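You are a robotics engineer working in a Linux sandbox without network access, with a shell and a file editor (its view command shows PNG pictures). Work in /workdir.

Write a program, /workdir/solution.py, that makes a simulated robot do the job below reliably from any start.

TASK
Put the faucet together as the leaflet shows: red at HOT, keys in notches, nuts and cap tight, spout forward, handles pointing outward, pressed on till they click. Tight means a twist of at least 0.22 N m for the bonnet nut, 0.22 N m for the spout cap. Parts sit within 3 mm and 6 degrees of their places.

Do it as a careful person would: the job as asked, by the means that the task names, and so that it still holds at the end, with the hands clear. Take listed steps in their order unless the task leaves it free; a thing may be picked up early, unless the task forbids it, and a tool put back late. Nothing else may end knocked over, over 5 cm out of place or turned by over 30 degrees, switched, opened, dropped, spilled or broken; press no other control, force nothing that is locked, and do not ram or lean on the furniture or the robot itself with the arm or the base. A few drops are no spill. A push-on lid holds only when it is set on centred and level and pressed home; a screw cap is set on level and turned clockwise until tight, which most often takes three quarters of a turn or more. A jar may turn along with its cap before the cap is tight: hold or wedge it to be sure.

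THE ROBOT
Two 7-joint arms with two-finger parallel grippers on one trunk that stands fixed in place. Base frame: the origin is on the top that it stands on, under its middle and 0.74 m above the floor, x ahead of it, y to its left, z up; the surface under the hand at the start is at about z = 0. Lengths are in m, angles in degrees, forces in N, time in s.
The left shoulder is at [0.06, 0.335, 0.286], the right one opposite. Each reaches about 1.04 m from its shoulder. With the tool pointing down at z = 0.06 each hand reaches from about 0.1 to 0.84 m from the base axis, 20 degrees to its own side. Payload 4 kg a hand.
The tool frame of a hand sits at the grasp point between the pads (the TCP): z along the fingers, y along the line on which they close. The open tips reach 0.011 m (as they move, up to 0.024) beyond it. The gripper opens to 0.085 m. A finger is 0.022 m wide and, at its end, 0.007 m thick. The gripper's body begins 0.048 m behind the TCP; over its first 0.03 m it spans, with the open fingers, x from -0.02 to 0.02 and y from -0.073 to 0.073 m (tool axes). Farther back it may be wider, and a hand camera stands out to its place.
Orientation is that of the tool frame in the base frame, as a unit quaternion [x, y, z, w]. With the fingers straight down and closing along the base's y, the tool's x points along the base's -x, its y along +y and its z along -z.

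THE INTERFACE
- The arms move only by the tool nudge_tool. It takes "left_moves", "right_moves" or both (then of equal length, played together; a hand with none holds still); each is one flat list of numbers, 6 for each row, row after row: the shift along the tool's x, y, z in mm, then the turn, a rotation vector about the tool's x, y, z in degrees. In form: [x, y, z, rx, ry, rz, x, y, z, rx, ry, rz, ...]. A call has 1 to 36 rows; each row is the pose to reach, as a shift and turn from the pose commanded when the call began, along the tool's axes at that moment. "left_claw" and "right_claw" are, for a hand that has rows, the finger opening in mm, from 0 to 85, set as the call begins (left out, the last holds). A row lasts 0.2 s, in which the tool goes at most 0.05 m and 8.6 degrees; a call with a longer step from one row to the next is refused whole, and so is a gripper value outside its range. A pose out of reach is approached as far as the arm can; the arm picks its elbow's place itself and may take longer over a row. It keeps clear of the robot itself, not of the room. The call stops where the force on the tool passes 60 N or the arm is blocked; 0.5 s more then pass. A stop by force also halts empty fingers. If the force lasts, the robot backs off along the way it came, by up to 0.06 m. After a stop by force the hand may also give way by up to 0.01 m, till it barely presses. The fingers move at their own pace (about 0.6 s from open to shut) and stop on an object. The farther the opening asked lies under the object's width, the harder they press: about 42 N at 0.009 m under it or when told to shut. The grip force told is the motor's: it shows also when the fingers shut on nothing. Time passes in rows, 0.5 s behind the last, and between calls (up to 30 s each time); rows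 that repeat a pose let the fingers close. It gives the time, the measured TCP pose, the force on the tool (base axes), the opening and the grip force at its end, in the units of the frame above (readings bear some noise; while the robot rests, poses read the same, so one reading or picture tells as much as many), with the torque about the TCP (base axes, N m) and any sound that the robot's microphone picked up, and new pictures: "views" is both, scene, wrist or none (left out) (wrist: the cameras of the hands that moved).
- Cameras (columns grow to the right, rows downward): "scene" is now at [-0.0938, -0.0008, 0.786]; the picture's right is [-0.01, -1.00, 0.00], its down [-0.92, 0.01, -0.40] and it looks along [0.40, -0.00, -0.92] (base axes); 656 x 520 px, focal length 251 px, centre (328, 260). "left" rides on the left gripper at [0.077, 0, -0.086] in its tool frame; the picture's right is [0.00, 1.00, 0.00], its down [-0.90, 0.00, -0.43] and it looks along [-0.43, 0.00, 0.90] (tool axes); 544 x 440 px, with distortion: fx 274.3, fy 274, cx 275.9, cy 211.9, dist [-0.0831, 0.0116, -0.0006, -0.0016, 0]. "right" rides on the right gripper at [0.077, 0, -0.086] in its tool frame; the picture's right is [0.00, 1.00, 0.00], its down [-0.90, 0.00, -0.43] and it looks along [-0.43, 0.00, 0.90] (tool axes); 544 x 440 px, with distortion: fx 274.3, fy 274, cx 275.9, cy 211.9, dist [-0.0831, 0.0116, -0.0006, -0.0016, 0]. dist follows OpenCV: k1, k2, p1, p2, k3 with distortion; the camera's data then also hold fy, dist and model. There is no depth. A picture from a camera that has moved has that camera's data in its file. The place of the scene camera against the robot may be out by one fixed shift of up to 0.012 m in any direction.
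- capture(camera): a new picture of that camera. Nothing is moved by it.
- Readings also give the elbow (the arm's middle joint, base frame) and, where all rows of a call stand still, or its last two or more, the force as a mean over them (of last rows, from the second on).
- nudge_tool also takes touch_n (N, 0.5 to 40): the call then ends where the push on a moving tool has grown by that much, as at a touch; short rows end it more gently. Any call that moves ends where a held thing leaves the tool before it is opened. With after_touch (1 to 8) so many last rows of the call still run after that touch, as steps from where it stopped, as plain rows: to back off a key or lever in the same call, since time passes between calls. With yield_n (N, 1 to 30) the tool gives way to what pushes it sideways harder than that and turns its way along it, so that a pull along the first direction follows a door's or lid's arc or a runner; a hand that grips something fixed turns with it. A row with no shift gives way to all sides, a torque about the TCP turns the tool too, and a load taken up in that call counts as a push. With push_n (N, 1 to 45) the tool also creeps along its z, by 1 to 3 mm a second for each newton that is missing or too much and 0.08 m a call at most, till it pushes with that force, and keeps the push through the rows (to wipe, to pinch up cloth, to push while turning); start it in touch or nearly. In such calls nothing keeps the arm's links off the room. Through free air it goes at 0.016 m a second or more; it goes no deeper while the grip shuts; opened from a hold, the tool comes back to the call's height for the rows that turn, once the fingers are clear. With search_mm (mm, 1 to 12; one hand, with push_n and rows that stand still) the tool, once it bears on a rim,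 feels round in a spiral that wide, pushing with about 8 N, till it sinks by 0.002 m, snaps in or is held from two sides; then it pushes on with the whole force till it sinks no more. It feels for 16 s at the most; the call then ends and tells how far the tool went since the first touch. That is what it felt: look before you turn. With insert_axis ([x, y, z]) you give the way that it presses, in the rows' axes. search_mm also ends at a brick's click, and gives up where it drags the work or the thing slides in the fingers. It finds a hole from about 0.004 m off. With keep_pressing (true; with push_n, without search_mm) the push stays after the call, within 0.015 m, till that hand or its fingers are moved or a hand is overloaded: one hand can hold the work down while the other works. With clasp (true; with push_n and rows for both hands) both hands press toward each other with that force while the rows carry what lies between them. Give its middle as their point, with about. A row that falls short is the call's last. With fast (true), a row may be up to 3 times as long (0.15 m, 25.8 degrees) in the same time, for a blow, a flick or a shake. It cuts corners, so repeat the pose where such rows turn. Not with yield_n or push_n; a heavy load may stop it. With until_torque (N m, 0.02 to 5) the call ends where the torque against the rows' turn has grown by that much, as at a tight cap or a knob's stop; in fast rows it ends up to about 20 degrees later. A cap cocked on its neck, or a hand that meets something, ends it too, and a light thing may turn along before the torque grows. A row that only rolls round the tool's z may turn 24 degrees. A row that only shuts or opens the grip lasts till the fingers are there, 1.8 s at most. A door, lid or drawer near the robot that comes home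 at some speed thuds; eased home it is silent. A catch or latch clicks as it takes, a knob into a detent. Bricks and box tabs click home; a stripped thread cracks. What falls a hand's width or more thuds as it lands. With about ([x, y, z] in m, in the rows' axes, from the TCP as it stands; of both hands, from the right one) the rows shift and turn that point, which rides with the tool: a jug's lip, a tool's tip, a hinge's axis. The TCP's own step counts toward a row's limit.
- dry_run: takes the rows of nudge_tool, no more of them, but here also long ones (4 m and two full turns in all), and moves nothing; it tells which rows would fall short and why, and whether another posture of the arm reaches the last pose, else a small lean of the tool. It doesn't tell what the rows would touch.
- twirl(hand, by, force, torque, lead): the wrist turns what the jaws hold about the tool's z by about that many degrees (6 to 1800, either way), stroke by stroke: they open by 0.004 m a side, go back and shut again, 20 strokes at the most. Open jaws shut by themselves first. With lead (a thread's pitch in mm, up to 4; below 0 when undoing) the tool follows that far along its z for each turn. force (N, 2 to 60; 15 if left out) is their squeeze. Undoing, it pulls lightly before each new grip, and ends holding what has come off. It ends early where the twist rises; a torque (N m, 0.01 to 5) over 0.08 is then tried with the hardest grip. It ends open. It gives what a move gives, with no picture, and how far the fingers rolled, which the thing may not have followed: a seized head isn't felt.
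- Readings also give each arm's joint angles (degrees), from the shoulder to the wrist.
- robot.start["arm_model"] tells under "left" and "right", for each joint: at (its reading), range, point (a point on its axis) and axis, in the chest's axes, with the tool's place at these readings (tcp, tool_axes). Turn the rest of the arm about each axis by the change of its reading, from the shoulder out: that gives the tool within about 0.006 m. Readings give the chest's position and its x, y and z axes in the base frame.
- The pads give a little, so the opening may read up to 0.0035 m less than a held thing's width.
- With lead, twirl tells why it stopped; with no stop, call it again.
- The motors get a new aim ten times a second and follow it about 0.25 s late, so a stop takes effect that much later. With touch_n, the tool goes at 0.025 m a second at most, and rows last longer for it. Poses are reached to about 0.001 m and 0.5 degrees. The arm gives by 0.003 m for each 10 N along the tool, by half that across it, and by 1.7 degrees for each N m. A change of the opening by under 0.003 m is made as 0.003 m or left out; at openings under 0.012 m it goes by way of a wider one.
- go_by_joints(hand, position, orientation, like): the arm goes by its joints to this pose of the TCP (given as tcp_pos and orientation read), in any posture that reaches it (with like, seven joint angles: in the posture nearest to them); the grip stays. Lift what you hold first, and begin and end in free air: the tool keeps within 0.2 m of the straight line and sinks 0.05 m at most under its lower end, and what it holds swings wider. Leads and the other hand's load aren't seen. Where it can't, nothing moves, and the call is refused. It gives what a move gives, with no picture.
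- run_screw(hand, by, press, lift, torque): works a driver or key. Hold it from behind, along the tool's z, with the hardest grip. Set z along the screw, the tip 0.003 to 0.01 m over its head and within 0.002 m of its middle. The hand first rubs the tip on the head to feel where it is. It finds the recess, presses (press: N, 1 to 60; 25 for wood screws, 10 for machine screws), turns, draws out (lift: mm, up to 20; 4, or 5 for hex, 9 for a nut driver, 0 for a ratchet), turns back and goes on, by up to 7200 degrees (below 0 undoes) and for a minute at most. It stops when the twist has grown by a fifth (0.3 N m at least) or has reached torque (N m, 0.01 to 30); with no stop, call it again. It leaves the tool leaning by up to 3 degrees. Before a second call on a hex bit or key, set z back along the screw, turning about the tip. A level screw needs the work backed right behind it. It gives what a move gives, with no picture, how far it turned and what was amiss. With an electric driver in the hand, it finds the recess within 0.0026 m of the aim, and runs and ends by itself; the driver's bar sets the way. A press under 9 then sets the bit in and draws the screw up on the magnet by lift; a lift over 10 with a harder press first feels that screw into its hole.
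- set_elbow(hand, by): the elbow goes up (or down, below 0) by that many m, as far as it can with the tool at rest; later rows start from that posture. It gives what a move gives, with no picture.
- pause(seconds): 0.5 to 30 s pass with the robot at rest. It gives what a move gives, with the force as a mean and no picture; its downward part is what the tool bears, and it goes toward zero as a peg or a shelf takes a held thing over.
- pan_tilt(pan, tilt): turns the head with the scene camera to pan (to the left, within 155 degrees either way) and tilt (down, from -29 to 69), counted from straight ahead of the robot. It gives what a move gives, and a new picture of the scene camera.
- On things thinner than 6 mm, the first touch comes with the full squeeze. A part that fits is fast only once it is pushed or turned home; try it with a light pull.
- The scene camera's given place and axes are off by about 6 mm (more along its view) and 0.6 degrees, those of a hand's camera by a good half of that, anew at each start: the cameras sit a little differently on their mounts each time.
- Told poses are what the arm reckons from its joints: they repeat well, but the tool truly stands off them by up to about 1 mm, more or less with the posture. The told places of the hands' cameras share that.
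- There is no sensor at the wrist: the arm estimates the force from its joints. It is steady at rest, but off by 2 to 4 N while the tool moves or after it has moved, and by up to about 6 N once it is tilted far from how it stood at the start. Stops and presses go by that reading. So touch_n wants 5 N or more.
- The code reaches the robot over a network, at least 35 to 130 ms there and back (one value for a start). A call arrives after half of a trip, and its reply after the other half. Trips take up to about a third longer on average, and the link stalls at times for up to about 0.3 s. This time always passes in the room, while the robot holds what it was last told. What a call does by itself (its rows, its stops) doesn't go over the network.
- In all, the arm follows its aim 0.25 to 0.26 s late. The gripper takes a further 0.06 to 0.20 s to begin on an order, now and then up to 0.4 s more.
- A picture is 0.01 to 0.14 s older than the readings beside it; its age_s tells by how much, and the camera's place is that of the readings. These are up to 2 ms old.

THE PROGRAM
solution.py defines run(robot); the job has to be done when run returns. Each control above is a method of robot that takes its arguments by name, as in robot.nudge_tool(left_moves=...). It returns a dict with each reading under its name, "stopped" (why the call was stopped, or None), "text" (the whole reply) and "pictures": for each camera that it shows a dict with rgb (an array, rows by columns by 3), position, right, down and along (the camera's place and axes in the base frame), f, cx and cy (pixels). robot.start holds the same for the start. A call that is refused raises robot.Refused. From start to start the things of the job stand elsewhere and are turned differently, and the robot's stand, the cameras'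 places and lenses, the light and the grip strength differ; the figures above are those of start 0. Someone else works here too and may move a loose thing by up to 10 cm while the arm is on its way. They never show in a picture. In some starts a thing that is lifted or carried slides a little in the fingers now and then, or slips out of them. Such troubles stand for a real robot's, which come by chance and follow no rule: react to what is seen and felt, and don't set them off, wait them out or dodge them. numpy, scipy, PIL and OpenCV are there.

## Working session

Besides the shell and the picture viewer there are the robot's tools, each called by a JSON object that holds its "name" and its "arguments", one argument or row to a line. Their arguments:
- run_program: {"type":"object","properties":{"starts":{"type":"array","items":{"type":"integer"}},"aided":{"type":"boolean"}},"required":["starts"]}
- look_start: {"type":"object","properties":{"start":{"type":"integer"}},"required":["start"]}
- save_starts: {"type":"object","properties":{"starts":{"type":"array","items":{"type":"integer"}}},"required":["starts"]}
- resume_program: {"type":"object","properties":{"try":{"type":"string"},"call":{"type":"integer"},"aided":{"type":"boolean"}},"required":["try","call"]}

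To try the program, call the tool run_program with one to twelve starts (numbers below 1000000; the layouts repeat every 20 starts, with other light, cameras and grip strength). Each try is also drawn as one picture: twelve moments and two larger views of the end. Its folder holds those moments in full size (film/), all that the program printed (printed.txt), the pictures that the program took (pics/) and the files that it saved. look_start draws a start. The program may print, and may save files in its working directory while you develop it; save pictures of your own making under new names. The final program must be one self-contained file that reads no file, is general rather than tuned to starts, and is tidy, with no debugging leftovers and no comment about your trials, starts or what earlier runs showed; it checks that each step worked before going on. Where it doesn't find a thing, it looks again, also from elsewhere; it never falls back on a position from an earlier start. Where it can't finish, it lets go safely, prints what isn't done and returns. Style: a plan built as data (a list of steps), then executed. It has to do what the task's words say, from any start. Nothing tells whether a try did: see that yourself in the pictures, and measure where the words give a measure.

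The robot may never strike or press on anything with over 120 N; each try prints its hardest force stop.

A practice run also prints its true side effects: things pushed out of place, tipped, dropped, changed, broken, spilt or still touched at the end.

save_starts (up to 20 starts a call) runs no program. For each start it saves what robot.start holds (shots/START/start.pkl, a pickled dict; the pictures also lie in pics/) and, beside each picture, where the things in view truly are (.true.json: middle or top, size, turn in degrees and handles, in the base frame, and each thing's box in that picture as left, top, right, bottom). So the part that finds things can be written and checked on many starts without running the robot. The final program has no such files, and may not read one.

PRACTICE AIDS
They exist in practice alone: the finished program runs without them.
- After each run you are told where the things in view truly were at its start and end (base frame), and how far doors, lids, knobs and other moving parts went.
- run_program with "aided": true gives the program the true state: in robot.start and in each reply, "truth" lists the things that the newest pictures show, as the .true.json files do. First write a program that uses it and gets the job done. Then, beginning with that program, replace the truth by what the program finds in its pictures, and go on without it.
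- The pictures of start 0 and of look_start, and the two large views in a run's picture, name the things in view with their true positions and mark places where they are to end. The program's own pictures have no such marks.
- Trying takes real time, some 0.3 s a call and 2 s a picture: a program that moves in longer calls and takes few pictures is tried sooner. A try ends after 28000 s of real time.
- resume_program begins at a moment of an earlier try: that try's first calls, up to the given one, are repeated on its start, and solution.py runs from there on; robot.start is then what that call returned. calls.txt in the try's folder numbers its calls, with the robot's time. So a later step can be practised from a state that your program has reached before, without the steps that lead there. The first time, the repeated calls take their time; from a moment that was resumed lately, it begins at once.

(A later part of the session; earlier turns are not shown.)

```bash
cd /workdir && cat src/a_head.py src/b_shapes.py src/c_models.py src/d_view.py
```

```text
"""Puts the faucet together as its leaflet shows.

Every thing has a small geometric model. The models are matched to camera pictures to find the things,
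and serve as obstacles when grasps and arm paths are planned. PLAN, at the end, lists the steps.

Poses are 4x4 matrices in the base frame, lengths are in metres and angles in degrees; only the
models are written in millimetres.
"""
import itertools
from copy import copy
from dataclasses import dataclass
from functools import cached_property, lru_cache

import cv2
import numpy as np
from scipy.interpolate import PchipInterpolator
from scipy.linalg import block_diag
from scipy.spatial.transform import Rotation

MM = 0.001
X, Y, Z = np.eye(3)
UPRIGHT = np.eye(4)
DOWN = np.diag([-1.0, 1.0, -1.0, 1.0])


class Setback(Exception):
    """Something did not work out, but may at another attempt."""


# ---------------------------------------------------------------- poses

def frame(position=(0, 0, 0), rotation=np.eye(3)):
    pose = np.eye(4)
    pose[:3, :3], pose[:3, 3] = rotation, position
    return pose


def shift(x=0.0, y=0.0, z=0.0):
    return frame((x, y, z))


def turn(axis, degrees):
    return frame(rotation=cv2.Rodrigues(np.radians(degrees) * np.asarray(axis, float))[0])


def carry(pose, points):
    return points @ pose[:3, :3].T + pose[:3, 3]


def carry_back(pose, points):
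    return (points - pose[:3, 3]) @ pose[:3, :3]


def invert(pose):
    return np.linalg.inv(pose)


def displaced(pose, change, pivot=np.zeros(3)):
    """The pose after a shift and a turn (rotation vector, radians) in base axes, about a point of its own."""
    rotation = cv2.Rodrigues(np.array(change[3:], float))[0] @ pose[:3, :3]
    return frame(carry(pose, pivot) + change[:3] - rotation @ pivot, rotation)


def difference(pose, origin, pivot=np.zeros(3)):
    """The change that displaces origin to pose."""
    turned = Rotation.from_matrix(pose[:3, :3] @ origin[:3, :3].T)
    return np.r_[carry(pose, pivot) - carry(origin, pivot), turned.as_rotvec()]


def apart(one, other):
    """Distance and angle between two poses."""
    change = difference(one, other)
    return length(change[:3]), np.degrees(length(change[3:]))


def length(vectors):
    return np.sqrt(np.einsum('...i,...i', vectors, vectors))


def unit(vectors):
    return vectors / np.maximum(length(vectors), 1e-12)[..., None]


def tilt_of(pose):
    return np.degrees(np.arccos(np.clip(pose[2, 2], -1, 1)))


def yaw_of(pose):
    return np.degrees(np.arctan2(pose[1, 0] - pose[0, 1], pose[0, 0] + pose[1, 1]))


def wrapped(degrees):
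    return (degrees + 180) % 360 - 180


def grid(*axes):
    return np.stack(np.meshgrid(*axes, indexing='ij'), -1).reshape(-1, len(axes)).astype(float)


def thinned(rows, count):
    """At most count of the rows, spread over all of them."""
    return rows if len(rows) <= count else rows[np.linspace(0, len(rows) - 1, count).astype(int)]


# ---------------------------------------------------------------- shapes
# A shape has sharp edges (rows of point and tangent) and a skin (rows of point and normal).

def outside(*gaps):
    """Signed distance to a solid, from the signed distances to its bounding faces."""
    worst = np.maximum.reduce(gaps)
    return np.where(worst > 0, np.sqrt(sum(np.maximum(gap, 0) ** 2 for gap in gaps)), worst)


class Block:
    """A box, given by its spans along x, y and z; its edges are rounded by bevel."""

    def __init__(self, colour, *spans, bevel=0):
        self.colour, self.bevel = colour, bevel * MM
        low, high = np.array(spans, float).T * MM
        self.centre, self.half = (low + high) / 2, (high - low) / 2
        pitch = max(1.2 * MM, self.half.max() / 14)
        ticks = [(np.arange(n) + 0.5) / n * 2 - 1 for n in np.ceil(2 * self.half / pitch).astype(int)]
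        edges, skin = [], []
        for i, axis in enumerate(np.eye(3)):
            rows = grid(*[ticks[k] if k == i else [-1, 1] for k in range(3)])
            edges.append(np.c_[self.centre + rows * self.half, np.tile(axis, (len(rows), 1))])
            rows = grid(*[[-1, 1] if k == i else ticks[k] for k in range(3)])
            skin.append(np.c_[self.centre + rows * self.half, rows * axis])
        self.edges, self.skin = np.vstack(edges), np.vstack(skin)

    def distance(self, points):
        return outside(*(np.abs(points - self.centre) - self.half + self.bevel).T) - self.bevel

    def covers(self, points, margin=0.0):
        """Which points are over or under it."""
        return np.all(np.abs(points - self.centre)[:, :2] < self.half[:2] - margin, 1)

    def contour(self, eye):
        """All edges of a sharp box; of a rounded one, those that turn away from the eye."""
        if not self.bevel:
            return self.edges
        points, tangents = np.hsplit(self.edges, 2)
        outward = np.sign(points - self.centre) * (1 - tangents)
        normals = unit(np.cross(tangents, eye - points))
        normals *= np.sign(np.einsum('ij,ij->i', normals, outward))[:, None]
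        return np.c_[points + self.bevel * (normals - outward), tangents][np.all(normals * outward >= 0, 1)]


class Tube:
    """A round shape, swept smoothly through rows of (x, y, z, radius) that share one y."""

    def __init__(self, colour, *rows, bore=0, rims=(0, -1)):
        self.colour, self.bore, self.rows = colour, bore * MM, np.array(rows, float) * MM
        arc = np.r_[0, np.cumsum(length(np.diff(self.rows, axis=0)))]
        pitch = max(1.5 * MM, arc[-1] / 70)
        fine = PchipInterpolator(arc, self.rows)(np.linspace(0, arc[-1], max(3, int(arc[-1] / pitch))))
        centres, radii = fine[:, None, :3], fine[:, None, 3:]
        ahead = unit(np.gradient(centres, axis=0))
        angles = np.linspace(0, 2 * np.pi, 36, endpoint=False)[:, None]
        spokes = np.cos(angles) * np.cross(Y, ahead) + np.sin(angles) * Y
        around = np.cross(ahead, spokes)
        surface = centres + radii * spokes
        self.mesh = np.concatenate([surface, unit(np.cross(around, np.gradient(surface, axis=0)))], -1)
        edges, skin = [np.empty((0, 6))], [self.mesh[:, ::2].reshape(-1, 6)] * int(arc[-1] > 2 * MM)
        for end in rims:
            outer, normal = radii[end].item(), np.tile(ahead[end] * (-1 if end == 0 else 1), (len(angles), 1))
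            edges += [np.c_[centres[end] + r * spokes[end], around[end]] for r in (outer, self.bore) if r]
            skin += [np.c_[centres[end] + r * spokes[end], normal] for r in np.linspace(self.bore, outer, 5)[1:-1]]
        self.edges, self.skin = np.vstack(edges), np.vstack(skin)

    def distance(self, points):
        nearest = np.inf
        for start, end in zip(self.rows, self.rows[1:]):
            span, offsets = length((end - start)[:3]), points - start[:3]
            along = offsets @ (end - start)[:3] / span
            radial = np.sqrt(np.maximum(np.einsum('ij,ij->i', offsets, offsets) - along ** 2, 0))
            side = radial - start[3] - (end - start)[3] * np.clip(along / span, 0, 1)
            if self.bore:
                side = np.maximum(side, self.bore - radial)
            nearest = np.minimum(nearest, outside(side, np.abs(along - span / 2) - span / 2))
        return nearest

    def contour(self, eye):
        """The rims, and the places where the surface turns away from the eye."""
        facing = np.einsum('ijk,ijk->ij', unit(eye - self.mesh[..., :3]), self.mesh[..., 3:])
        found = []
        for here, there, f0, f1 in ((self.mesh[:-1], self.mesh[1:], facing[:-1], facing[1:]),
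                                    (self.mesh, np.roll(self.mesh, 1, 1), facing, np.roll(facing, 1, 1))):
            flips = f0 * f1 < 0
            found.append(here[flips] + (there - here)[flips] * (f0[flips] / (f0 - f1)[flips])[:, None])
        points, normals = np.hsplit(np.vstack(found), 2)
        return np.vstack([self.edges, np.c_[points, unit(np.cross(normals, eye - points))]])


def lathe(colour, *profile, at=(0, 0), **more):
    """An upright Tube through rows of (z, radius)."""
    return Tube(colour, *[(*at, z, radius) for z, radius in profile], **more)


def tip_reach(opening):
    """How far the fingertips are beyond the TCP."""
    return np.sqrt(0.05715 ** 2 - (opening / 2 - 0.0049) ** 2) - 0.0325


class Grasp:
    """A way to hold a thing. The fingertips pass a place by bite (mm); the hand is spun about that place's z and
    pitched about the line on which it closes. Only a final grasp will do for fitting the thing."""

    def __init__(self, place, spin, width, pitch=0, bite=0, final=True, penalty=0.0):
        self.spin, self.width, self.penalty = spin, width * MM, penalty + min(abs(pitch), 45) / 25
        self.tool = place @ turn(Z, spin) @ DOWN @ turn(Y, pitch) @ shift(z=bite * MM - tip_reach(self.width))
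        self.final = final and self.tool[2, 2] < -0.85


def round_grasps(width, height, pitches, **more):
    """Grasps across a round thing, from all sides."""
    return [Grasp(shift(z=height * MM), spin, width, pitch, **more)
            for spin in range(0, 360, 15) for pitch in pitches]


class Thing:
    """A rigid thing: its shapes, the ways to lie and to be held, and its pose (None while unknown)."""

    def __init__(self, name, shapes, rests=(np.eye(4),), grasps=(), round_=False, key=None, berth=0.0, set_downs=()):
        self.name, self.shapes, self.grasps = name, shapes, grasps
        self.round, self.key, self.berth = round_, key, berth
        self.skin = np.vstack([shape.skin for shape in shapes])
        self.colours = np.concatenate([[shape.colour] * len(shape.skin) for shape in shapes])
        bare = self.distance(self.skin[:, :3] + 0.3 * MM * self.skin[:, 3:]) > 0
        self.skin, self.colours = self.skin[bare], self.colours[bare]
        self.middle = (self.skin[:, :3].min(0) + self.skin[:, :3].max(0)) / 2
        self.reach = length(self.skin[:, :3] - self.middle).max()
        self.rests = [self.grounded(way) for way in rests]
        self.set_downs = [self.grounded(way) for way in set_downs or rests[:2]]
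        self.pose, self.fitted, self.stops = None, False, []

    def grounded(self, pose):
        """The pose, raised or lowered so that the thing's lowest point is at height 0."""
        return shift(z=-carry(pose, self.skin[:, :3])[:, 2].min()) @ pose

    @property
    def centre(self):
        return carry(self.pose, self.middle)

    def distance(self, points):
        """Signed distances of points that are given in the thing's own frame."""
        return np.minimum.reduce([shape.distance(points) for shape in self.shapes])

    def hides(self, points, eye):
        """Which points it hides from the eye, all in its own frame."""
        rays = unit(eye - points)
        closest = np.einsum('ij,ij->i', self.middle - points, rays)
        miss = length(points + rays * closest[:, None] - self.middle)
        chord = np.sqrt(np.maximum(self.reach ** 2 - miss ** 2, 0))
        gone, last = np.maximum(closest - chord, MM), np.minimum(closest + chord, length(eye - points))
        hidden, active = np.zeros(len(points), bool), np.flatnonzero(gone < last)
        for stride in MM * 1.2 ** np.arange(14):
            if not len(active):
                break
            gaps = self.distance(points[active] + rays[active] * gone[active, None])
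            hidden[active] = gaps < -0.3 * MM
            gone[active] += np.maximum(gaps + 0.5 * MM, stride)
            active = active[~hidden[active] & (gone[active] < last[active])]
        return hidden

    def seen_from(self, eye, pose, count=200):
        """The edges (point, tangent), the coloured spots and their colours that show from the eye."""
        eye = carry_back(pose, eye)
        edges = thinned(np.vstack([shape.contour(eye) for shape in self.shapes]), 2 * count)
        rays, normals = unit(eye - self.skin[:, :3]), self.skin[:, 3:]
        facing = np.einsum('ij,ij->i', rays, normals)
        mirrors_ceiling = (2 * facing[:, None] * normals - rays) @ pose[2, :3] > 0.55
        spots = np.flatnonzero((facing > 0.4) & ((self.colours != 'chrome') | mirrors_ceiling))
        spots = thinned(spots, count)
        shows = ~self.hides(np.vstack([edges[:, :3], self.skin[spots, :3]]), eye)
        edges, spots = edges[shows[:len(edges)]], spots[shows[len(edges):]]
        return (np.c_[carry(pose, edges[:, :3]), edges[:, 3:] @ pose[:3, :3].T],
                carry(pose, self.skin[spots, :3]), self.colours[spots])


# ---------------------------------------------------------------- the things of the job
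# A part's origin is the middle of its foot; keys, levers and the spout's tube lie along its x.
# The body's x points away from the user and its y toward HOT.

SEAT_Y = 101.6


def cartridge(colour):
    shapes = [lathe(colour, (0, 9.7), (35.3, 9.7)), lathe('brass', (35.3, 4.8), (60.3, 4.8))]
    key = Thing('key', [Block('white', (9, 13.6), (-1.9, 1.9), (19, 32.5))])
    grasps = (round_grasps(10, 42, [0]) + round_grasps(10, 43, [-20, 20]) + round_grasps(10, 44.5, [-45, -35, 35, 45])
              + round_grasps(19.5, 8, [-90, -70, 70, 90], bite=4))
    for grasp in grasps:
        grasp.penalty += 0.4 * (1 - grasp.tool[0, 0])
    return Thing(f'{colour} cartridge', shapes, [UPRIGHT, turn(Y, -90)], grasps, True, key, berth=0.002)


def nut():
    shapes = [lathe('chrome', (0, 19.7), (20, 19.6), rims=(0,)),
              lathe('chrome', (20, 19.6), (24, 19.4), bore=5.9, rims=(-1,))]
    grasps = (round_grasps(38.5, 5, [0]) + round_grasps(38.5, 10, [-45, -20, 20, 45], final=False)
              + round_grasps(38.5, 14, [-135, 135]) + round_grasps(38.5, 12, [-90, 90], bite=6))
    return Thing('bonnet nut', shapes, [UPRIGHT, turn(Y, 90), turn(Y, 180)], grasps, True)


def diverter():
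    shapes = [lathe('pale', (0, 7.3), (24.2, 7.3)), lathe('pale', (24.2, 5.9), (40, 5.9))]
    grasps = (round_grasps(12, 29.5, [0]) + round_grasps(12, 33, [-20, 20]) + round_grasps(12, 31, [-35, 35])
              + round_grasps(14.5, 11, [-45, 45], bite=-2.5) + round_grasps(14.5, 12, [-90, 90], bite=4))
    return Thing('diverter', shapes, [UPRIGHT, turn(Y, 90)], grasps, True)


def ring():
    grasps = round_grasps(44, 1.7, [0]) + round_grasps(44, 4.5, [-15, 15], penalty=1)
    return Thing('bearing ring', [lathe('dark', (0, 21.9), (7.7, 21.9), bore=14.6)], [UPRIGHT], grasps, True)


def spout():
    path = [(19, 24.4), (40, 31.3), (70, 44.4), (120, 70.8), (148, 84.6), (169, 87.3), (182, 79.3), (188.5, 47)]
    shapes = [lathe('chrome', (0, 20.7), (49.5, 20.7), bore=14),
              Tube('chrome', *[(x, 0, z, 9.5) for x, z in path], rims=(-1,))]
    grasps = [Grasp(shift(70 * MM, 0, 44.4 * MM) @ turn((0.9, 0, 0.435), roll), spin, 19, pitch, 12 - abs(roll) / 15,
                    penalty=abs(roll) / 25 + (spin == 0))
              for spin in (0, 180) for roll in (0, -20, 20, -45, 45, -90, 90) for pitch in range(-40, 41, 20)]
    rests = [UPRIGHT, turn(Y, 14)] + [turn(X, side * 90) @ turn(Z, -side * 3.4) for side in (1, -1)]
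    return Thing('spout', shapes, rests, grasps, set_downs=rests[1:])


def cap():
    shapes = [lathe('chrome', (0, 20), (25, 20)), lathe('chrome', (25, 20), (30.4, 17), rims=(-1,)),
              lathe('chrome', (30.4, 17), (33.2, 8), (34, 0.1), rims=())]
    grasps = (round_grasps(39.5, 8, [0]) + round_grasps(39.5, 10, [-45, -20, 20, 45], final=False)
              + round_grasps(39.5, 16, [-135, 135]) + round_grasps(39.5, 13, [-90, 90], bite=6))
    return Thing('spout cap', shapes, [UPRIGHT, turn(Y, 90), turn(Y, 180)], grasps, True)


def handle(colour):
    shapes = [lathe('chrome', (0, 18.6), (33.4, 10.5), bore=5.4), lathe(colour, (33.4, 8.8), (34.5, 8.8), rims=(-1,)),
              Block('chrome', (8, 71.8), (-6.5, 6.5), (22.6, 31.3), bevel=3.3)]
    grasps = [Grasp(shift(x * MM, 0, 27 * MM), spin, 12.7, pitch, 8, penalty=(x - 29) / 20 + (spin == 0) / 2)
              for x, lean in ((29, 20), (45, 40), (60, 40)) for spin in (0, 180) for pitch in range(-lean, 41, 20)]
    grasps += [Grasp(shift(x * MM, 0, 27 * MM) @ turn(X, roll), spin, width, pitch, 4) for x in (35, 55)
               for roll, width in ((-90, 8.7), (90, 8.7), (180, 12.7)) for spin in (0, 180) for pitch in (0, -20, 20)]
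    on_side = [turn(X, side * 101) @ turn(Z, -side * 6) for side in (1, -1)]
    rests = [UPRIGHT, *on_side, turn(Y, 177)]
    tipping = [UPRIGHT, turn(X, 28), turn(X, -28), *on_side, turn(X, 130), turn(X, -130)]
    return Thing(f'{colour} handle', shapes, rests, grasps, set_downs=tipping)


def socket(y, heights, radius, bore=0):
    """Something on the body that a part goes into or over."""
    return Thing('socket', [lathe('brass', *[(z, radius) for z in heights], at=(0, y), bore=bore, rims=(-1,))])


POST = socket(0, (72, 142), 13.1, 8.7)
HOT_SEAT, COLD_SEAT = (socket(y, (72, 97.2), 14.5, 10.7) for y in (SEAT_Y, -SEAT_Y))
HOT_STEM, COLD_STEM = (socket(y, (112, 132.3), 4.8) for y in (SEAT_Y, -SEAT_Y))


def body():
    shapes = [Block('brown', (-60, 60), (-150, 150), (0, 52), bevel=3),
              Block('chrome', (-26.2, 26.2), (-131, 131), (45, 72), bevel=4)]
    shapes += [Block('white', (-56.1, -33.7), (y - 30.3, y + 30.3), (52.2, 52.4)) for y in (SEAT_Y, -SEAT_Y)]
    return Thing('faucet body', shapes + POST.shapes + HOT_SEAT.shapes + COLD_SEAT.shapes)


def board():
    shapes = [Block('wood', (-144.5, 144.5), (-149.5, 149.5), (0, 9)),
              lathe('wood', (9, 12.8), (41, 12.8), at=(109.7, 115.2), rims=(-1,)),
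              lathe('wood', (9, 16), (60.5, 16), at=(-76, 115.2), bore=12.2, rims=(-1,))]
    return Thing('board', shapes)


def leaflet():
    shapes = [Block('white', (0, 3), (-210, 210), (8, 305)), Block('white', (0, 3), (-20, 20), (0, 8))]
    return Thing('leaflet', shapes, [turn(Y, 30)], berth=0.01)


def easel():
    """The foot of the stand that the leaflet leans on."""
    return Thing('easel', [Block('dark', (15, 193), (-210, 210), (0, 20))])


def open_fingers():
    """The pale faces that the wide open fingers turn to their hand's camera, in the tool frame."""
    return Thing('fingers', [Block('pale', (10.9, 11), span, (-26.8, 7.25)) for span in ((-49.25, -44.2), (44.2, 49.25))])


def robot_stand():
    shapes = [lathe('white', (0, 50), (340, 54), at=(60, y)) for y in (335, -335)]
    shapes += [lathe('dark', (0, 49), (50, 49)), Block('dark', (-50, 73), (-34, 34), (50, 92)),
               Tube('dark', (0, 0, 60, 24), (-160, 0, 760, 28)), Block('dark', (-210, -50), (-80, 80), (720, 880))]
    return Thing('robot', shapes, berth=0.004)


# ---------------------------------------------------------------- pictures

CAMERA_MOUNT = shift(0.077, 0, -0.086) @ turn(Y, -25.48) @ turn(Z, 90)
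TONE_MIX = np.float32([[0.3, 0.5, 0.2], [1, 0, -1], [-0.5, 1, -0.5]])
POWER = 1.6
COLOURS = {  # middle and spread of brightness, warmth and greenness, counted from the table's
    'table': ((-0.1, 0, 0), (0.5, 0.04, 0.016)),
    'wood': ((0.05, 0.58, -0.02), (0.45, 0.12, 0.028)),
    'brown': ((-0.35, 0.62, -0.06), (0.3, 0.14, 0.04)),
    'brass': ((-0.3, 1.15, 0.21), (0.7, 0.35, 0.09)),
    'red': ((-0.6, 1.0, -0.42), (0.6, 0.32, 0.12)),
    'blue': ((-0.6, -0.62, -0.15), (0.6, 0.26, 0.07)),
    'white': ((0.4, 0.14, -0.07), (0.45, 0.1, 0.026)),
    'pale': ((0.15, 0.14, -0.06), (0.55, 0.09, 0.024)),
    'chrome': ((0.35, 0.16, -0.06), (0.5, 0.09, 0.025)),
    'dark': ((-0.75, 0.03, -0.075), (0.3, 0.08, 0.028)),
}


class Camera:
    """What is known about one camera: how it truly sits against its told place, and how it renders the table."""

    def __init__(self):
        self.error = np.eye(4)
        self.table_tone = np.float32([4.7, 0.03, 0.09])


def sample(image, pixels, interpolation=cv2.INTER_LINEAR):
    """The image's values at a table of pixel positions."""
    return cv2.remap(image, pixels.astype(np.float32, copy=False), None, interpolation)


class View:
    """A picture, with the pose of its camera and the parts of the robot that are in it."""

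    def __init__(self, picture, camera, robot_balls=np.empty((0, 4))):
        self.rgb, self.camera = np.ascontiguousarray(picture['rgb'], np.uint8), camera
        axes = Rotation.from_matrix(np.array([picture['right'], picture['down'], picture['along']]).T)
        self.told = frame(picture['position'], axes.as_matrix())
        self.focal = np.array([picture['f'], picture.get('fy', picture['f'])])
        self.middle = np.array([picture['cx'], picture['cy']])
        self.lens = picture.get('dist', np.zeros(5))
        self.colour_weight = 0.4
        self.size = np.array(self.rgb.shape[1::-1])
        self.robot_depth = np.full(self.rgb.shape[:2], 9.0, np.float32)
        depths = carry_back(self.pose, robot_balls[:, :3])[:, 2]
        for i in np.argsort(-depths):
            if depths[i] > robot_balls[i, 3]:
                centre = np.round(self.project(robot_balls[i, :3])).astype(int).tolist()
                cv2.circle(self.robot_depth, centre, int(self.focal[0] * robot_balls[i, 3] / depths[i]), depths[i], -1)

    @property
    def pose(self):
        return self.told @ self.camera.error

    @property
    def eye(self):
        return self.pose[:3, 3]

    def project(self, points):
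        local = carry_back(self.pose, points)
        depth = np.maximum(local[..., 2], MM)
        x, y = local[..., 0] / depth, local[..., 1] / depth
        k1, k2, p1, p2, k3 = self.lens
        rr = np.minimum(x * x + y * y, 2.5)
        swell = 1 + rr * (k1 + rr * (k2 + rr * k3))
        bent = [x * swell + 2 * p1 * x * y + p2 * (rr + 2 * x * x), y * swell + 2 * p2 * x * y + p1 * (rr + 2 * y * y)]
        return np.stack(bent, -1) * self.focal + self.middle

    def shows(self, points):
        """Which points are in the picture and not behind the robot."""
        pixels, depths = self.project(points), carry_back(self.pose, points)[..., 2]
        column, row = np.moveaxis(np.clip(pixels + 0.5, 0, self.size - 1).astype(int), -1, 0)
        within = np.all((pixels > 3) & (pixels < self.size - 4), -1)
        return within & (depths > 0.03) & (depths < self.robot_depth[row, column])

    def beside(self, things):
        """Per pixel: 1 where none of the things is."""
        free = np.ones(self.rgb.shape[:2], np.uint8)
        for thing, shape in ((thing, shape) for thing in things for shape in thing.shapes):
            points = carry(thing.pose, np.vstack([shape.edges, thinned(shape.skin, 300)])[:, :3])
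            local = carry_back(self.pose, points)
            ahead = local[:, 2] > 0.65 * length(local[:, :2])
            if ahead.any() and shape.distance(carry_back(thing.pose, self.eye[None])) > 0:
                cv2.fillConvexPoly(free, cv2.convexHull(np.round(self.project(points[ahead])).astype(np.int32)), 0)
        return cv2.erode(free, np.ones((5, 5)))

    def pixel_size(self, points):
        return length(points - self.eye) / self.focal[0]

    def tones(self):
        """Per pixel: log brightness, warmth (red against blue) and greenness, counted from the table's."""
        tones = np.log(cv2.GaussianBlur(self.rgb.astype(np.float32), (0, 0), 0.8) + 12) @ TONE_MIX.T
        bright, warm, green = tones[::3, ::3].reshape(-1, 3).T
        table = (bright > 4.1) & (np.abs(warm) < 0.2) & (green > 0.05)
        if table.mean() > 0.02:
            self.camera.table_tone = np.median([bright[table], warm[table], green[table]], 1)
        return tones - self.camera.table_tone

    @cached_property
    def colour_maps(self):
        """For each of COLOURS, per pixel, from 0 to 255: how well it matches. Chrome may mirror almost any."""
        tones, maps = self.tones(), {}
        for colour, (middle, spread) in COLOURS.items():
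            near = 1 / (1 + (length((tones - np.float32(middle)) / np.float32(spread)) / 2) ** 4)
            if colour == 'chrome':
                near = (0.65 + 0.35 * near) * (1 - maps['wood'])
            maps[colour] = near * (1 - maps.get('table', 0))
        return {colour: (255 * near).astype(np.uint8) for colour, near in maps.items()}

    def likeness(self, colour, pixels):
        """How well the picture matches a colour at a table of pixel positions, from 0 to 1."""
        return sample(self.colour_maps[colour], pixels) / np.float32(255)

    @lru_cache(maxsize=5)
    def lines(self):
        """Per pixel: the direction of an edge there, as a vector at twice its angle; sharp, blurred and more so."""
        dx, dy = self.slopes()
        xx, yy, xy = (cv2.GaussianBlur(np.einsum('ijk,ijk->ij', a, b), (0, 0), 0.6)
                      for a, b in ((dx, dx), (dy, dy), (dx, dy)))
        floor = 0.018 ** 2 + 2 * np.median((xx + yy)[::3, ::3])
        field = np.stack([xx - yy, 2 * xy], -1) / (xx + yy + floor)[..., None]
        return [field] + [cv2.GaussianBlur(field, (0, 0), blur) for blur in (1.5, 3.5)]

    @lru_cache(maxsize=5)
    def slopes(self):
        """The picture's gradients to the right and downward, as shares of the brightness round about."""
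        light = cv2.GaussianBlur(cv2.LUT(self.rgb, np.arange(256, dtype=np.float32) ** POWER), (0, 0), 0.6)
        level = cv2.GaussianBlur(light @ np.float32([1, 1, 1]) / 3, (0, 0), 6)[..., None] + 15 ** POWER
        mixed = light @ (TONE_MIX.T * np.float32([1, 0.8, 1.5]))
        return [cv2.Scharr(mixed, -1, *way) / (32 * POWER * level) for way in ((1, 0), (0, 1))]

    def normals(self, edges):
        """The unit normals of model edges in the picture."""
        way = unit(self.project(edges[:, :3] + 0.1 * MM * edges[:, 3:]) - self.project(edges[:, :3]))
        return np.c_[way[:, 1], -way[:, 0]]

    def edge_offsets(self, points, normals, reach):
        """How many pixels along its normal each point is from the likeliest edge, and how clear that edge is."""
        steps = np.arange(-reach - 0.5, reach + 0.6, 0.5)
        pixels = self.project(points)[:, None] + normals[:, None] * steps[:, None]
        dx, dy = (sample(slope, pixels, cv2.INTER_CUBIC) for slope in self.slopes())
        nx, ny = normals.T[:, :, None, None]
        across, along = length(dx * nx + dy * ny), length(dx * ny - dy * nx)
        before, here, after = across[:, :-2], across[:, 1:-1], across[:, 2:]
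        clear = np.maximum(here - 1.5 * along[:, 1:-1], 0) * ((here >= before) & (here > after))
        best = np.argmax(np.sqrt(clear) * np.exp(-0.7 * (steps[1:-1] / reach) ** 2), 1)
        before, here, after, clear = (a[np.arange(len(points)), best] for a in (before, here, after, clear))
        offsets = steps[best + 1] + 0.25 * (before - after) / np.minimum(before - 2 * here + after, -1e-6)
        return np.clip(offsets, -reach - 1, reach + 1), clear ** 2 / (clear ** 2 + 0.03 ** 2)
```

```bash
cd /workdir && cat src/e_match.py src/f_arm.py
```

```text
# ---------------------------------------------------------------- matching models to pictures

def slack(shifts=(0, 0, 0), turns=(0, 0, 0), axes=np.eye(3)):
    """The ways in which a pose may be off, one in each column: by mm along and by degrees about the axes."""
    ways = block_diag(axes * np.multiply(shifts, MM), axes * np.radians(turns))
    return ways[:, ways.any(0)]


def showing(thing, pose, view, screens=(), count=200):
    """The edges, spots and spot colours of a thing that neither the robot nor one of the screens hides in a view."""
    edges, spots, colours = thing.seen_from(view.eye, pose, count)
    points = np.vstack([edges[:, :3], spots])
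    shows = view.shows(points)
    for screen in screens:
        shows[shows] = ~screen.hides(carry_back(screen.pose, points[shows]), carry_back(screen.pose, view.eye))
    on_edge, on_spot = shows[:len(edges)], shows[len(edges):]
    return edges[on_edge], spots[on_spot], colours[on_spot]


def edge_equations(edges, view, reach):
    """For each edge point: its distance to the picture's edge, how that changes as it moves, and its weight."""
    points, normals = edges[:, :3], view.normals(edges)
    offsets, clear = view.edge_offsets(points, normals, reach)
    moved = view.project(points[:, None] + 0.1 * MM * np.eye(3)) - view.project(points)[:, None]
    gradients = np.einsum('ijk,ik->ij', moved, normals) / (0.1 * MM)
    covered = len(np.unique(np.round(view.project(points) / 4), axis=0))
    return offsets, gradients, clear * covered / len(points)


def robust_solution(table, spread, pull, scale):
    """The change within spread of pull that best solves rows of (offset, weight, gradient), discounting outliers."""
    offsets, weights, rows = table[:, 0], table[:, 1], table[:, 2:] @ spread
    prior, amounts = np.linalg.lstsq(spread, pull, rcond=None)[0], np.zeros(spread.shape[1])
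    for width in np.geomspace(3 * scale, scale, 5):
        trusted = rows.T * weights / (1 + ((offsets - rows @ amounts) / width) ** 2) ** 2
        amounts = np.linalg.solve(trusted @ rows + np.eye(len(amounts)), trusted @ offsets + prior)
    return spread @ amounts


def fit(thing, pose, views, spread, screens=(), reaches=(4, 3, 2, 1.5), expected=None, pivot=None):
    """The pose near the given one at which the thing's edges lie on those in the views."""
    expected, pivot = pose if expected is None else expected, thing.middle if pivot is None else pivot
    for reach in reaches:
        equations = [np.empty((0, 8))]
        for view in views:
            edges = showing(thing, pose, view, screens, 300)[0]
            if len(edges):
                offsets, gradients, weights = edge_equations(edges, view, reach)
                levers = edges[:, :3] - carry(pose, pivot)
                equations.append(np.c_[offsets, weights, gradients, np.cross(levers, gradients)])
        change = robust_solution(np.vstack(equations), spread, difference(expected, pose, pivot), reach / 2)
        pose = displaced(pose, change, pivot)
    return pose


def sighting(thing, pose, view, reach):
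    """Rows of (offset, weight, change with the thing's pose, change with the camera's) for the thing's edges."""
    edges = showing(thing, pose, view, count=600)[0]
    if not len(edges):
        return np.empty((0, 14))
    offsets, gradients, weights = edge_equations(edges, view, reach)
    axes, points = view.pose[:3, :3], edges[:, :3]
    return np.c_[offsets, weights, gradients, np.cross(points - pose[:3, 3], gradients),
                 -gradients @ axes, -np.cross(points - view.eye, gradients) @ axes]


def aim_by_fingers(fingers, views):
    """Shifts a hand's camera to where its open fingers show that it is."""
    found = []
    for view, spread in itertools.product(views, (3, 5)):
        tool = view.told @ invert(CAMERA_MOUNT)
        pose = polish(fingers, tool, [view], slack((spread,) * 3), blurs=(2, 2, 1, 1, 0))
        found.append((agreement(fingers, pose, [view])[0][0], (tool - pose)[:3, 3] @ view.pose[:3, :3]))
    views[0].camera.error = views[0].camera.error @ frame(max(found, key=lambda each: each[0])[1])


def calibrate(thing, views, spread, fingers=None):
    """Finds the pose of a fixed thing together with the mounting error of the camera that took the views.
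    The told place of each view, and that of the fingers in it, may be a little off on its own."""
    camera, expected = views[0].camera, thing.pose
    own = [slack((0.4, 0.4, 0.4), (0.1, 0.1, 0.1))] * len(views) + [slack((0.2, 0.2, 0.2), (0.3, 0.3, 0.1))] * bool(fingers)
    spread = block_diag(spread, slack((3, 3, 5), (0.45, 0.45, 0.45)), *own)
    for reach in (8, 6, 4, 3, 2, 1.5, 1.5):
        tables = [sighting(thing, thing.pose, view, reach) for view in views]
        singly = [table[:, 2:8] for table in tables]
        if fingers:
            table = np.vstack([sighting(fingers, view.told @ invert(CAMERA_MOUNT), view, reach) for view in views])
            table[:, 2:8] = 0
            about_tool = np.cross(table[:, 8:11], invert(CAMERA_MOUNT)[:3, 3])
            tables, singly = tables + [table], singly + [np.c_[table[:, 8:11], table[:, 11:] + about_tool]]
        pull = np.r_[difference(expected, thing.pose), difference(np.eye(4), camera.error), np.zeros(6 * len(own))]
        change = robust_solution(np.c_[np.vstack(tables), block_diag(*singly)], spread, pull, reach / 2)
        thing.pose = displaced(thing.pose, change[:6])
        camera.error = camera.error @ displaced(np.eye(4), change[6:12])


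def agreement(thing, pose, views, screens=(), changes=np.zeros((1, 6)), blur=0):
    """How well the views agree with the thing at each change of a pose (0 to 1), and how many pixels say so.
    In blurred views, edges or colours may each give a lead; in sharp ones, both have to agree."""
    centre, turns = carry(pose, thing.middle), Rotation.from_rotvec(changes[:, 3:]).as_matrix()
    total, amount = np.zeros(len(changes)), 0
    for view in views:
        edges, spots, colours = showing(thing, pose, view, screens, 110)
        if len(edges) < 6:
            continue
        points = np.vstack([edges[:, :3], spots])
        pixels = view.project((points - centre) @ turns.transpose(0, 2, 1) + centre + changes[:, None, :3])
        nx, ny = view.normals(edges).T
        along = sample(view.lines()[blur], pixels[:, :len(edges)]) * np.c_[nx * nx - ny * ny, 2 * nx * ny]
        score = along.sum(2).mean(1)
        if len(spots):
            weight, hues = view.colour_weight, np.mean([
                view.likeness(colour, pixels[:, len(edges):][:, colours == colour]).mean(1)
                for colour in set(colours)], 0)
            either, both = (1 - weight) * score + weight * hues, np.maximum(score, 0) ** (1 - weight) * hues ** weight
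            score = either if blur else both
        covered = len(np.unique(np.round(view.project(edges[:, :3]) / 2), axis=0))
        total, amount = total + covered * score, amount + covered
    return total / max(amount, 1), amount


def polish(thing, pose, views, spread, screens=(), blurs=(2, 1, 1, 0), pivot=None):
    """Climbs from a rough pose to a nearby one that agrees better with the views."""
    random = np.random.default_rng(0)
    for blur in blurs:
        changes = random.normal(size=(300, spread.shape[1])) @ spread.T
        changes[0] = 0
        if pivot is not None:
            changes[:, :3] += np.cross(changes[:, 3:], pose[:3, :3] @ (thing.middle - pivot))
        scores = agreement(thing, pose, views, screens, changes, blur)[0]
        pose, spread = displaced(pose, changes[np.argmax(scores)], thing.middle), 0.5 * spread
    return pose


def confidence(thing, pose, views, screens=()):
    """The agreement, discounted where little of the thing shows."""
    score, amount = agreement(thing, pose, views, screens)
    return score[0] * amount / (amount + 0.5 * thing.reach / MM)


def find_key(thing, pose, views):
    """The pose, turned about the thing's axis so that its white key is where the views show it, or None."""
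    spins, top = np.arange(0, 360, 3), thing.key.middle + (0.7 * MM, 0, thing.key.shapes[0].half[2])
    local, evidence = np.array([carry(turn(Z, spin), top) for spin in spins]), 0
    for view in views:
        points = carry(pose, np.array([local, local * (1.4, 1.4, 1)]))
        pale, beyond = np.log(sample(view.rgb.min(2) + np.float32(12), view.project(points)))
        contrast = np.clip(pale - np.max([np.roll(pale, 7), np.roll(pale, -7), beyond], 0), -0.1, 0.5)
        evidence = evidence + contrast * view.shows(points[0]) * ~thing.hides(local, carry_back(pose, view.eye))
    evidence = evidence + np.roll(evidence, 1) + np.roll(evidence, -1)
    if evidence.max() < 0.4:
        return None
    core = Thing('core', thing.shapes)
    core.pose, about_axis = pose, slack(turns=(0, 0, 4), axes=pose[:3, :3])
    return fit(thing.key, pose @ turn(Z, spins[np.argmax(evidence)]), views, about_axis, [core], (2, 1.5), pivot=0 * Z)


def best_views(point, views, count=3):
    return sorted((view for view in views if view.shows(point)), key=lambda view: view.pixel_size(point))[:count]


class Map:
    """Views merged into maps, seen from above, of how well each colour shows at each height over the ground."""

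    def __init__(self, things, views, masks, area, pitch, ground):
        axes = [np.arange(low, high, pitch) for low, high in zip(*area)]
        self.views, self.masks, self.pitch, self.shape = views, masks, pitch, (len(axes[0]), len(axes[1]))
        self.cells = grid(*axes, [0])
        self.cells[:, 2] = ground(self.cells)
        self.colours, self.layers = {shape.colour for thing in things for shape in thing.shapes}, {}

    def layer(self, level):
        """The map of each colour at one height."""
        if level not in self.layers:
            points, totals, trusts = self.cells + level * 2 * self.pitch * Z, dict.fromkeys(self.colours, 0), 0.1
            for view, mask in zip(self.views, self.masks):
                pixels = view.project(points).reshape(*self.shape, 2).astype(np.float32)
                sharpness = (view.shows(points) * (4 * MM / view.pixel_size(points)) ** 2).reshape(self.shape)
                trust = sample(mask, pixels) * sharpness.astype(np.float32)
                trusts += trust
                for colour in totals:
                    totals[colour] += trust * view.likeness(colour, pixels)
            self.layers[level] = {colour: np.pad(total / trusts, 60) for colour, total in totals.items()}
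        return self.layers[level]

    def mean_over(self, points, colour):
        """For each cell: the colour's mean likeness at the points, counted from that cell."""
        places = np.round(points / self.pitch * (1, 1, 0.5) + (60, 60, 0)).astype(int)
        rows, columns = self.shape
        return sum(self.layer(k)[colour][i:i + rows, j:j + columns] for i, j, k in places) / len(places)

    def likely_poses(self, thing, rest, yaws=(0, 360)):
        """Yields poses at which the maps show the colours of the thing in one of its rests, the best first."""
        rest, found, given = frame(-carry(rest, thing.middle) * (1, 1, 0)) @ rest, [], []
        points, normals = carry(rest, thing.skin[:, :3]), thing.skin[:, 3:] @ rest[:3, :3].T
        telling = normals[:, 2] > np.where(thing.colours == 'chrome', 0.85, -0.3)
        groups = {colour: thinned((points - MM * normals)[telling & (thing.colours == colour)], 23)
                  for colour in set(thing.colours[telling])}
        main = max(groups, key=lambda colour: np.sum(thing.colours == colour))
        around = points + normals * (1, 1, 0) * (self.pitch + 6 * MM)
        apart_enough = thing.distance(carry_back(rest, around)) > self.pitch + 4 * MM
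        halo = thinned(around[(thing.colours == main) & apart_enough], 32)
        symmetric = thing.round and abs(rest[2, 2]) > 0.99
        for yaw in [0] if symmetric else np.arange(*yaws, np.degrees(2.5 * self.pitch / thing.reach)):
            spin = turn(Z, yaw)
            shares = {colour: self.mean_over(carry(spin, spots), colour) for colour, spots in groups.items()}
            shares[main] -= 0.7 * self.mean_over(carry(spin, halo), main)
            scores = np.prod([np.maximum(share, 0) + 0.04 for share in shares.values()], 0) ** (1 / len(shares))
            peaks = np.flatnonzero((scores == cv2.dilate(scores, np.ones((9, 9)))) & (scores > 0.1))
            found += [(scores.flat[peak], frame(self.cells[peak]) @ spin @ rest) for peak in peaks]
        for _, pose in sorted(found, key=lambda each: -each[0]):
            near = [other for other in given if length(carry(pose - other, thing.middle)) < 4 * self.pitch]
            if len(near) < 3 and all(apart(pose, other)[1] > 50 for other in near):
                given.append(pose)
                yield pose

# ---------------------------------------------------------------- arms and hands

UPPER_ARM, FOREARM, WRIST_TO_TCP = 0.4208, 0.3143, 0.3095
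JOINT_RANGES = np.array([(-168, 168), (-120, 120), (-168, 168), (18, 143), (-110, 110), (12, 113), (-169, 169)])
WIDE_OPEN = 0.085


def hand_balls(opening):
    """The hand as rows of (x, y, z, radius) in the tool frame."""
    inner, tips, share = opening / 2 / MM, tip_reach(opening) / MM, opening / WIDE_OPEN
    finger = [(x, inner + 3.5, tips - back, 3.6) for x in (-7.5, -2.5, 2.5, 7.5) for back in (3.5, 9, 14)]
    finger += [(x, inner + 6, tips - back, 6.3) for x in (-7, 0, 7) for back in (20, 28, 36)]
    finger += [(x, inner + 8, tips - 47, 9) for x in (-10, 0, 10)] + [(x, inner + 22, tips - 51, 10) for x in (-5, 5)]
    knuckle = np.array([0, 55 + 7 * share, -64 - 24 * share, 13])
    finger += [knuckle, (knuckle + (0, inner + 22, tips - 51, 13)) / 2]
    middle = [(0, y, -68, 20) for y in (-30, -10, 10, 30)] + [(0, 0, z, 42) for z in (-105, -135)]
    return np.vstack([finger, np.array(finger) * (1, -1, 1, 1), middle]) * MM


WRIST_BALLS = np.array([(83, 0, -100, 30), (52, 0, -128, 26), (52, -20, -168, 32), (52, 20, -168, 32),
                        (0, 0, -180, 50), (0, 0, -225, 52), (0, 0, -270, 56), (0, 0, -310, 60)]) * MM


class Arm:
    """One arm's kinematics and its last readings. Joint angles are mirrored so that both arms count alike."""

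    def __init__(self, name, side):
        self.name, self.shoulder = name, np.array([0.06, side * 0.335, 0.286])
        self.signs = np.array([-side, 1, side, 1, side, 1, side])
        self.camera = Camera()
        self.tool = self.aim = self.joints = self.opening = self.force = None
        self.load = self.grip = self.first_grip = None
        self.trail = []

    def read(self, reply):
        rotation = Rotation.from_quat(reply[f'{self.name}_orientation']).as_matrix()
        self.tool = frame(reply[f'{self.name}_tcp_pos'], rotation)
        self.joints = np.array(reply[f'{self.name}_joint angles']) * self.signs
        self.opening = reply[f'{self.name}_width']
        self.force = np.array(reply[f'{self.name}_force'])

    def posture(self, tool, twist=0.0, checked=True):
        """Joint angles that reach a tool pose with the given third joint, or None."""
        way = carry(tool, -WRIST_TO_TCP * Z) - self.shoulder
        cosine = (way @ way - UPPER_ARM ** 2 - FOREARM ** 2) / (2 * UPPER_ARM * FOREARM)
        elbow, third = np.arccos(np.clip(cosine, -1, 1)), np.radians(twist)
        ahead, aside = FOREARM * np.sin(elbow) * np.array([np.cos(third), np.sin(third)])
        out = np.sqrt(max(way[:2] @ way[:2] - aside ** 2, 0))
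        first = np.arctan2(way[1], way[0]) - np.arctan2(aside, out)
        second = np.arctan2(out, way[2]) - np.arctan2(ahead, UPPER_ARM + FOREARM * np.cos(elbow))
        upper = np.degrees([first, second, third, elbow])
        rest = (turn(Z, upper[0]) @ turn(Y, upper[1]) @ turn(Z, twist) @ turn(Y, upper[3])).T @ tool
        wrist = np.degrees([np.arctan2(rest[1, 2], rest[0, 2]), np.arccos(np.clip(rest[2, 2], -1, 1)),
                            np.arctan2(-rest[2, 1], rest[2, 0])])
        joints = np.r_[upper, wrist]
        reached = out > 0.1 and np.all((joints >= JOINT_RANGES[:, 0]) & (joints <= JOINT_RANGES[:, 1]))
        return joints if reached or not checked else None

    def skeleton(self, joints):
        """Elbows, wrists and tool poses for rows of joint angles."""
        upper = Rotation.from_euler('ZYZ', joints[:, :3], degrees=True)
        fore = upper * Rotation.from_euler('Y', joints[:, 3:4], degrees=True)
        hand = fore * Rotation.from_euler('ZYZ', joints[:, 4:] + (0, 0, 180), degrees=True)
        elbows = self.shoulder + upper.apply(UPPER_ARM * Z)
        wrists = elbows + fore.apply(FOREARM * Z)
        tools = np.tile(np.eye(4), (len(joints), 1, 1))
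        tools[:, :3, :3], tools[:, :3, 3] = hand.as_matrix(), wrists + hand.apply(WRIST_TO_TCP * Z)
        return elbows, wrists, tools

    def link_balls(self, joints):
        """Upper arm and forearm as balls, for rows of joint angles."""
        elbows, wrists, _ = self.skeleton(joints)
        centres = [self.shoulder + share * (elbows - self.shoulder) for share in np.linspace(0.45, 1, 5)]
        centres += [elbows + share * (wrists - elbows) for share in (0.2, 0.4, 0.6, 0.8)]
        return np.concatenate([np.stack(centres, 1), np.full((len(joints), len(centres), 1), 0.062)], -1)

    def balls(self, wrist=True):
        """The arm as it stands now."""
        local = np.vstack([hand_balls(self.opening), WRIST_BALLS[0 if wrist else len(WRIST_BALLS):]])
        links = self.link_balls(self.joints[None])[0]
        root = np.linspace(np.r_[self.shoulder, 0.075], links[0], 4)[:-1]
        return np.vstack([placed(self.tool[None], local)[0], links, root])


def placed(poses, balls):
    """The balls at each of the poses."""
    centres = balls[:, :3] @ poses[:, :3, :3].transpose(0, 2, 1) + poses[:, None, :3, 3]
    return np.concatenate([centres, np.broadcast_to(balls[:, 3:], (*centres.shape[:2], 1))], -1)


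def load_balls(thing, grip):
    """A thing that is held at the pose grip, as balls in the tool frame."""
    points = carry(grip, thinned(thing.skin[:, :3], 90))
    return np.c_[points, np.full(len(points), MM)]


class Room:
    """The table, the walls (rows of outward normal and distance) and the things, as obstacles."""

    def __init__(self, things):
        self.things, self.walls = things, []

    def gaps(self, balls, ignore=(), table=True):
        """The free space round each of the balls, up to 5 cm."""
        centres, radii = balls.reshape(-1, 4)[:, :3], balls.reshape(-1, 4)[:, 3]
        gaps = np.minimum(centres[:, 2] - radii if table else 1, np.full(len(radii), 0.05))
        for wall in self.walls:
            gaps = np.minimum(gaps, wall[3] - centres @ wall[:3] - radii)
        for thing in self.things:
            if thing.pose is not None and thing not in ignore:
                near = np.flatnonzero(length(centres - thing.centre) - radii < thing.reach + 0.05)
                if len(near):
                    gap = thing.distance(carry_back(thing.pose, centres[near])) - radii[near] - thing.berth
                    gaps[near] = np.minimum(gaps[near], gap)
        return gaps.reshape(balls.shape[:-1])
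```

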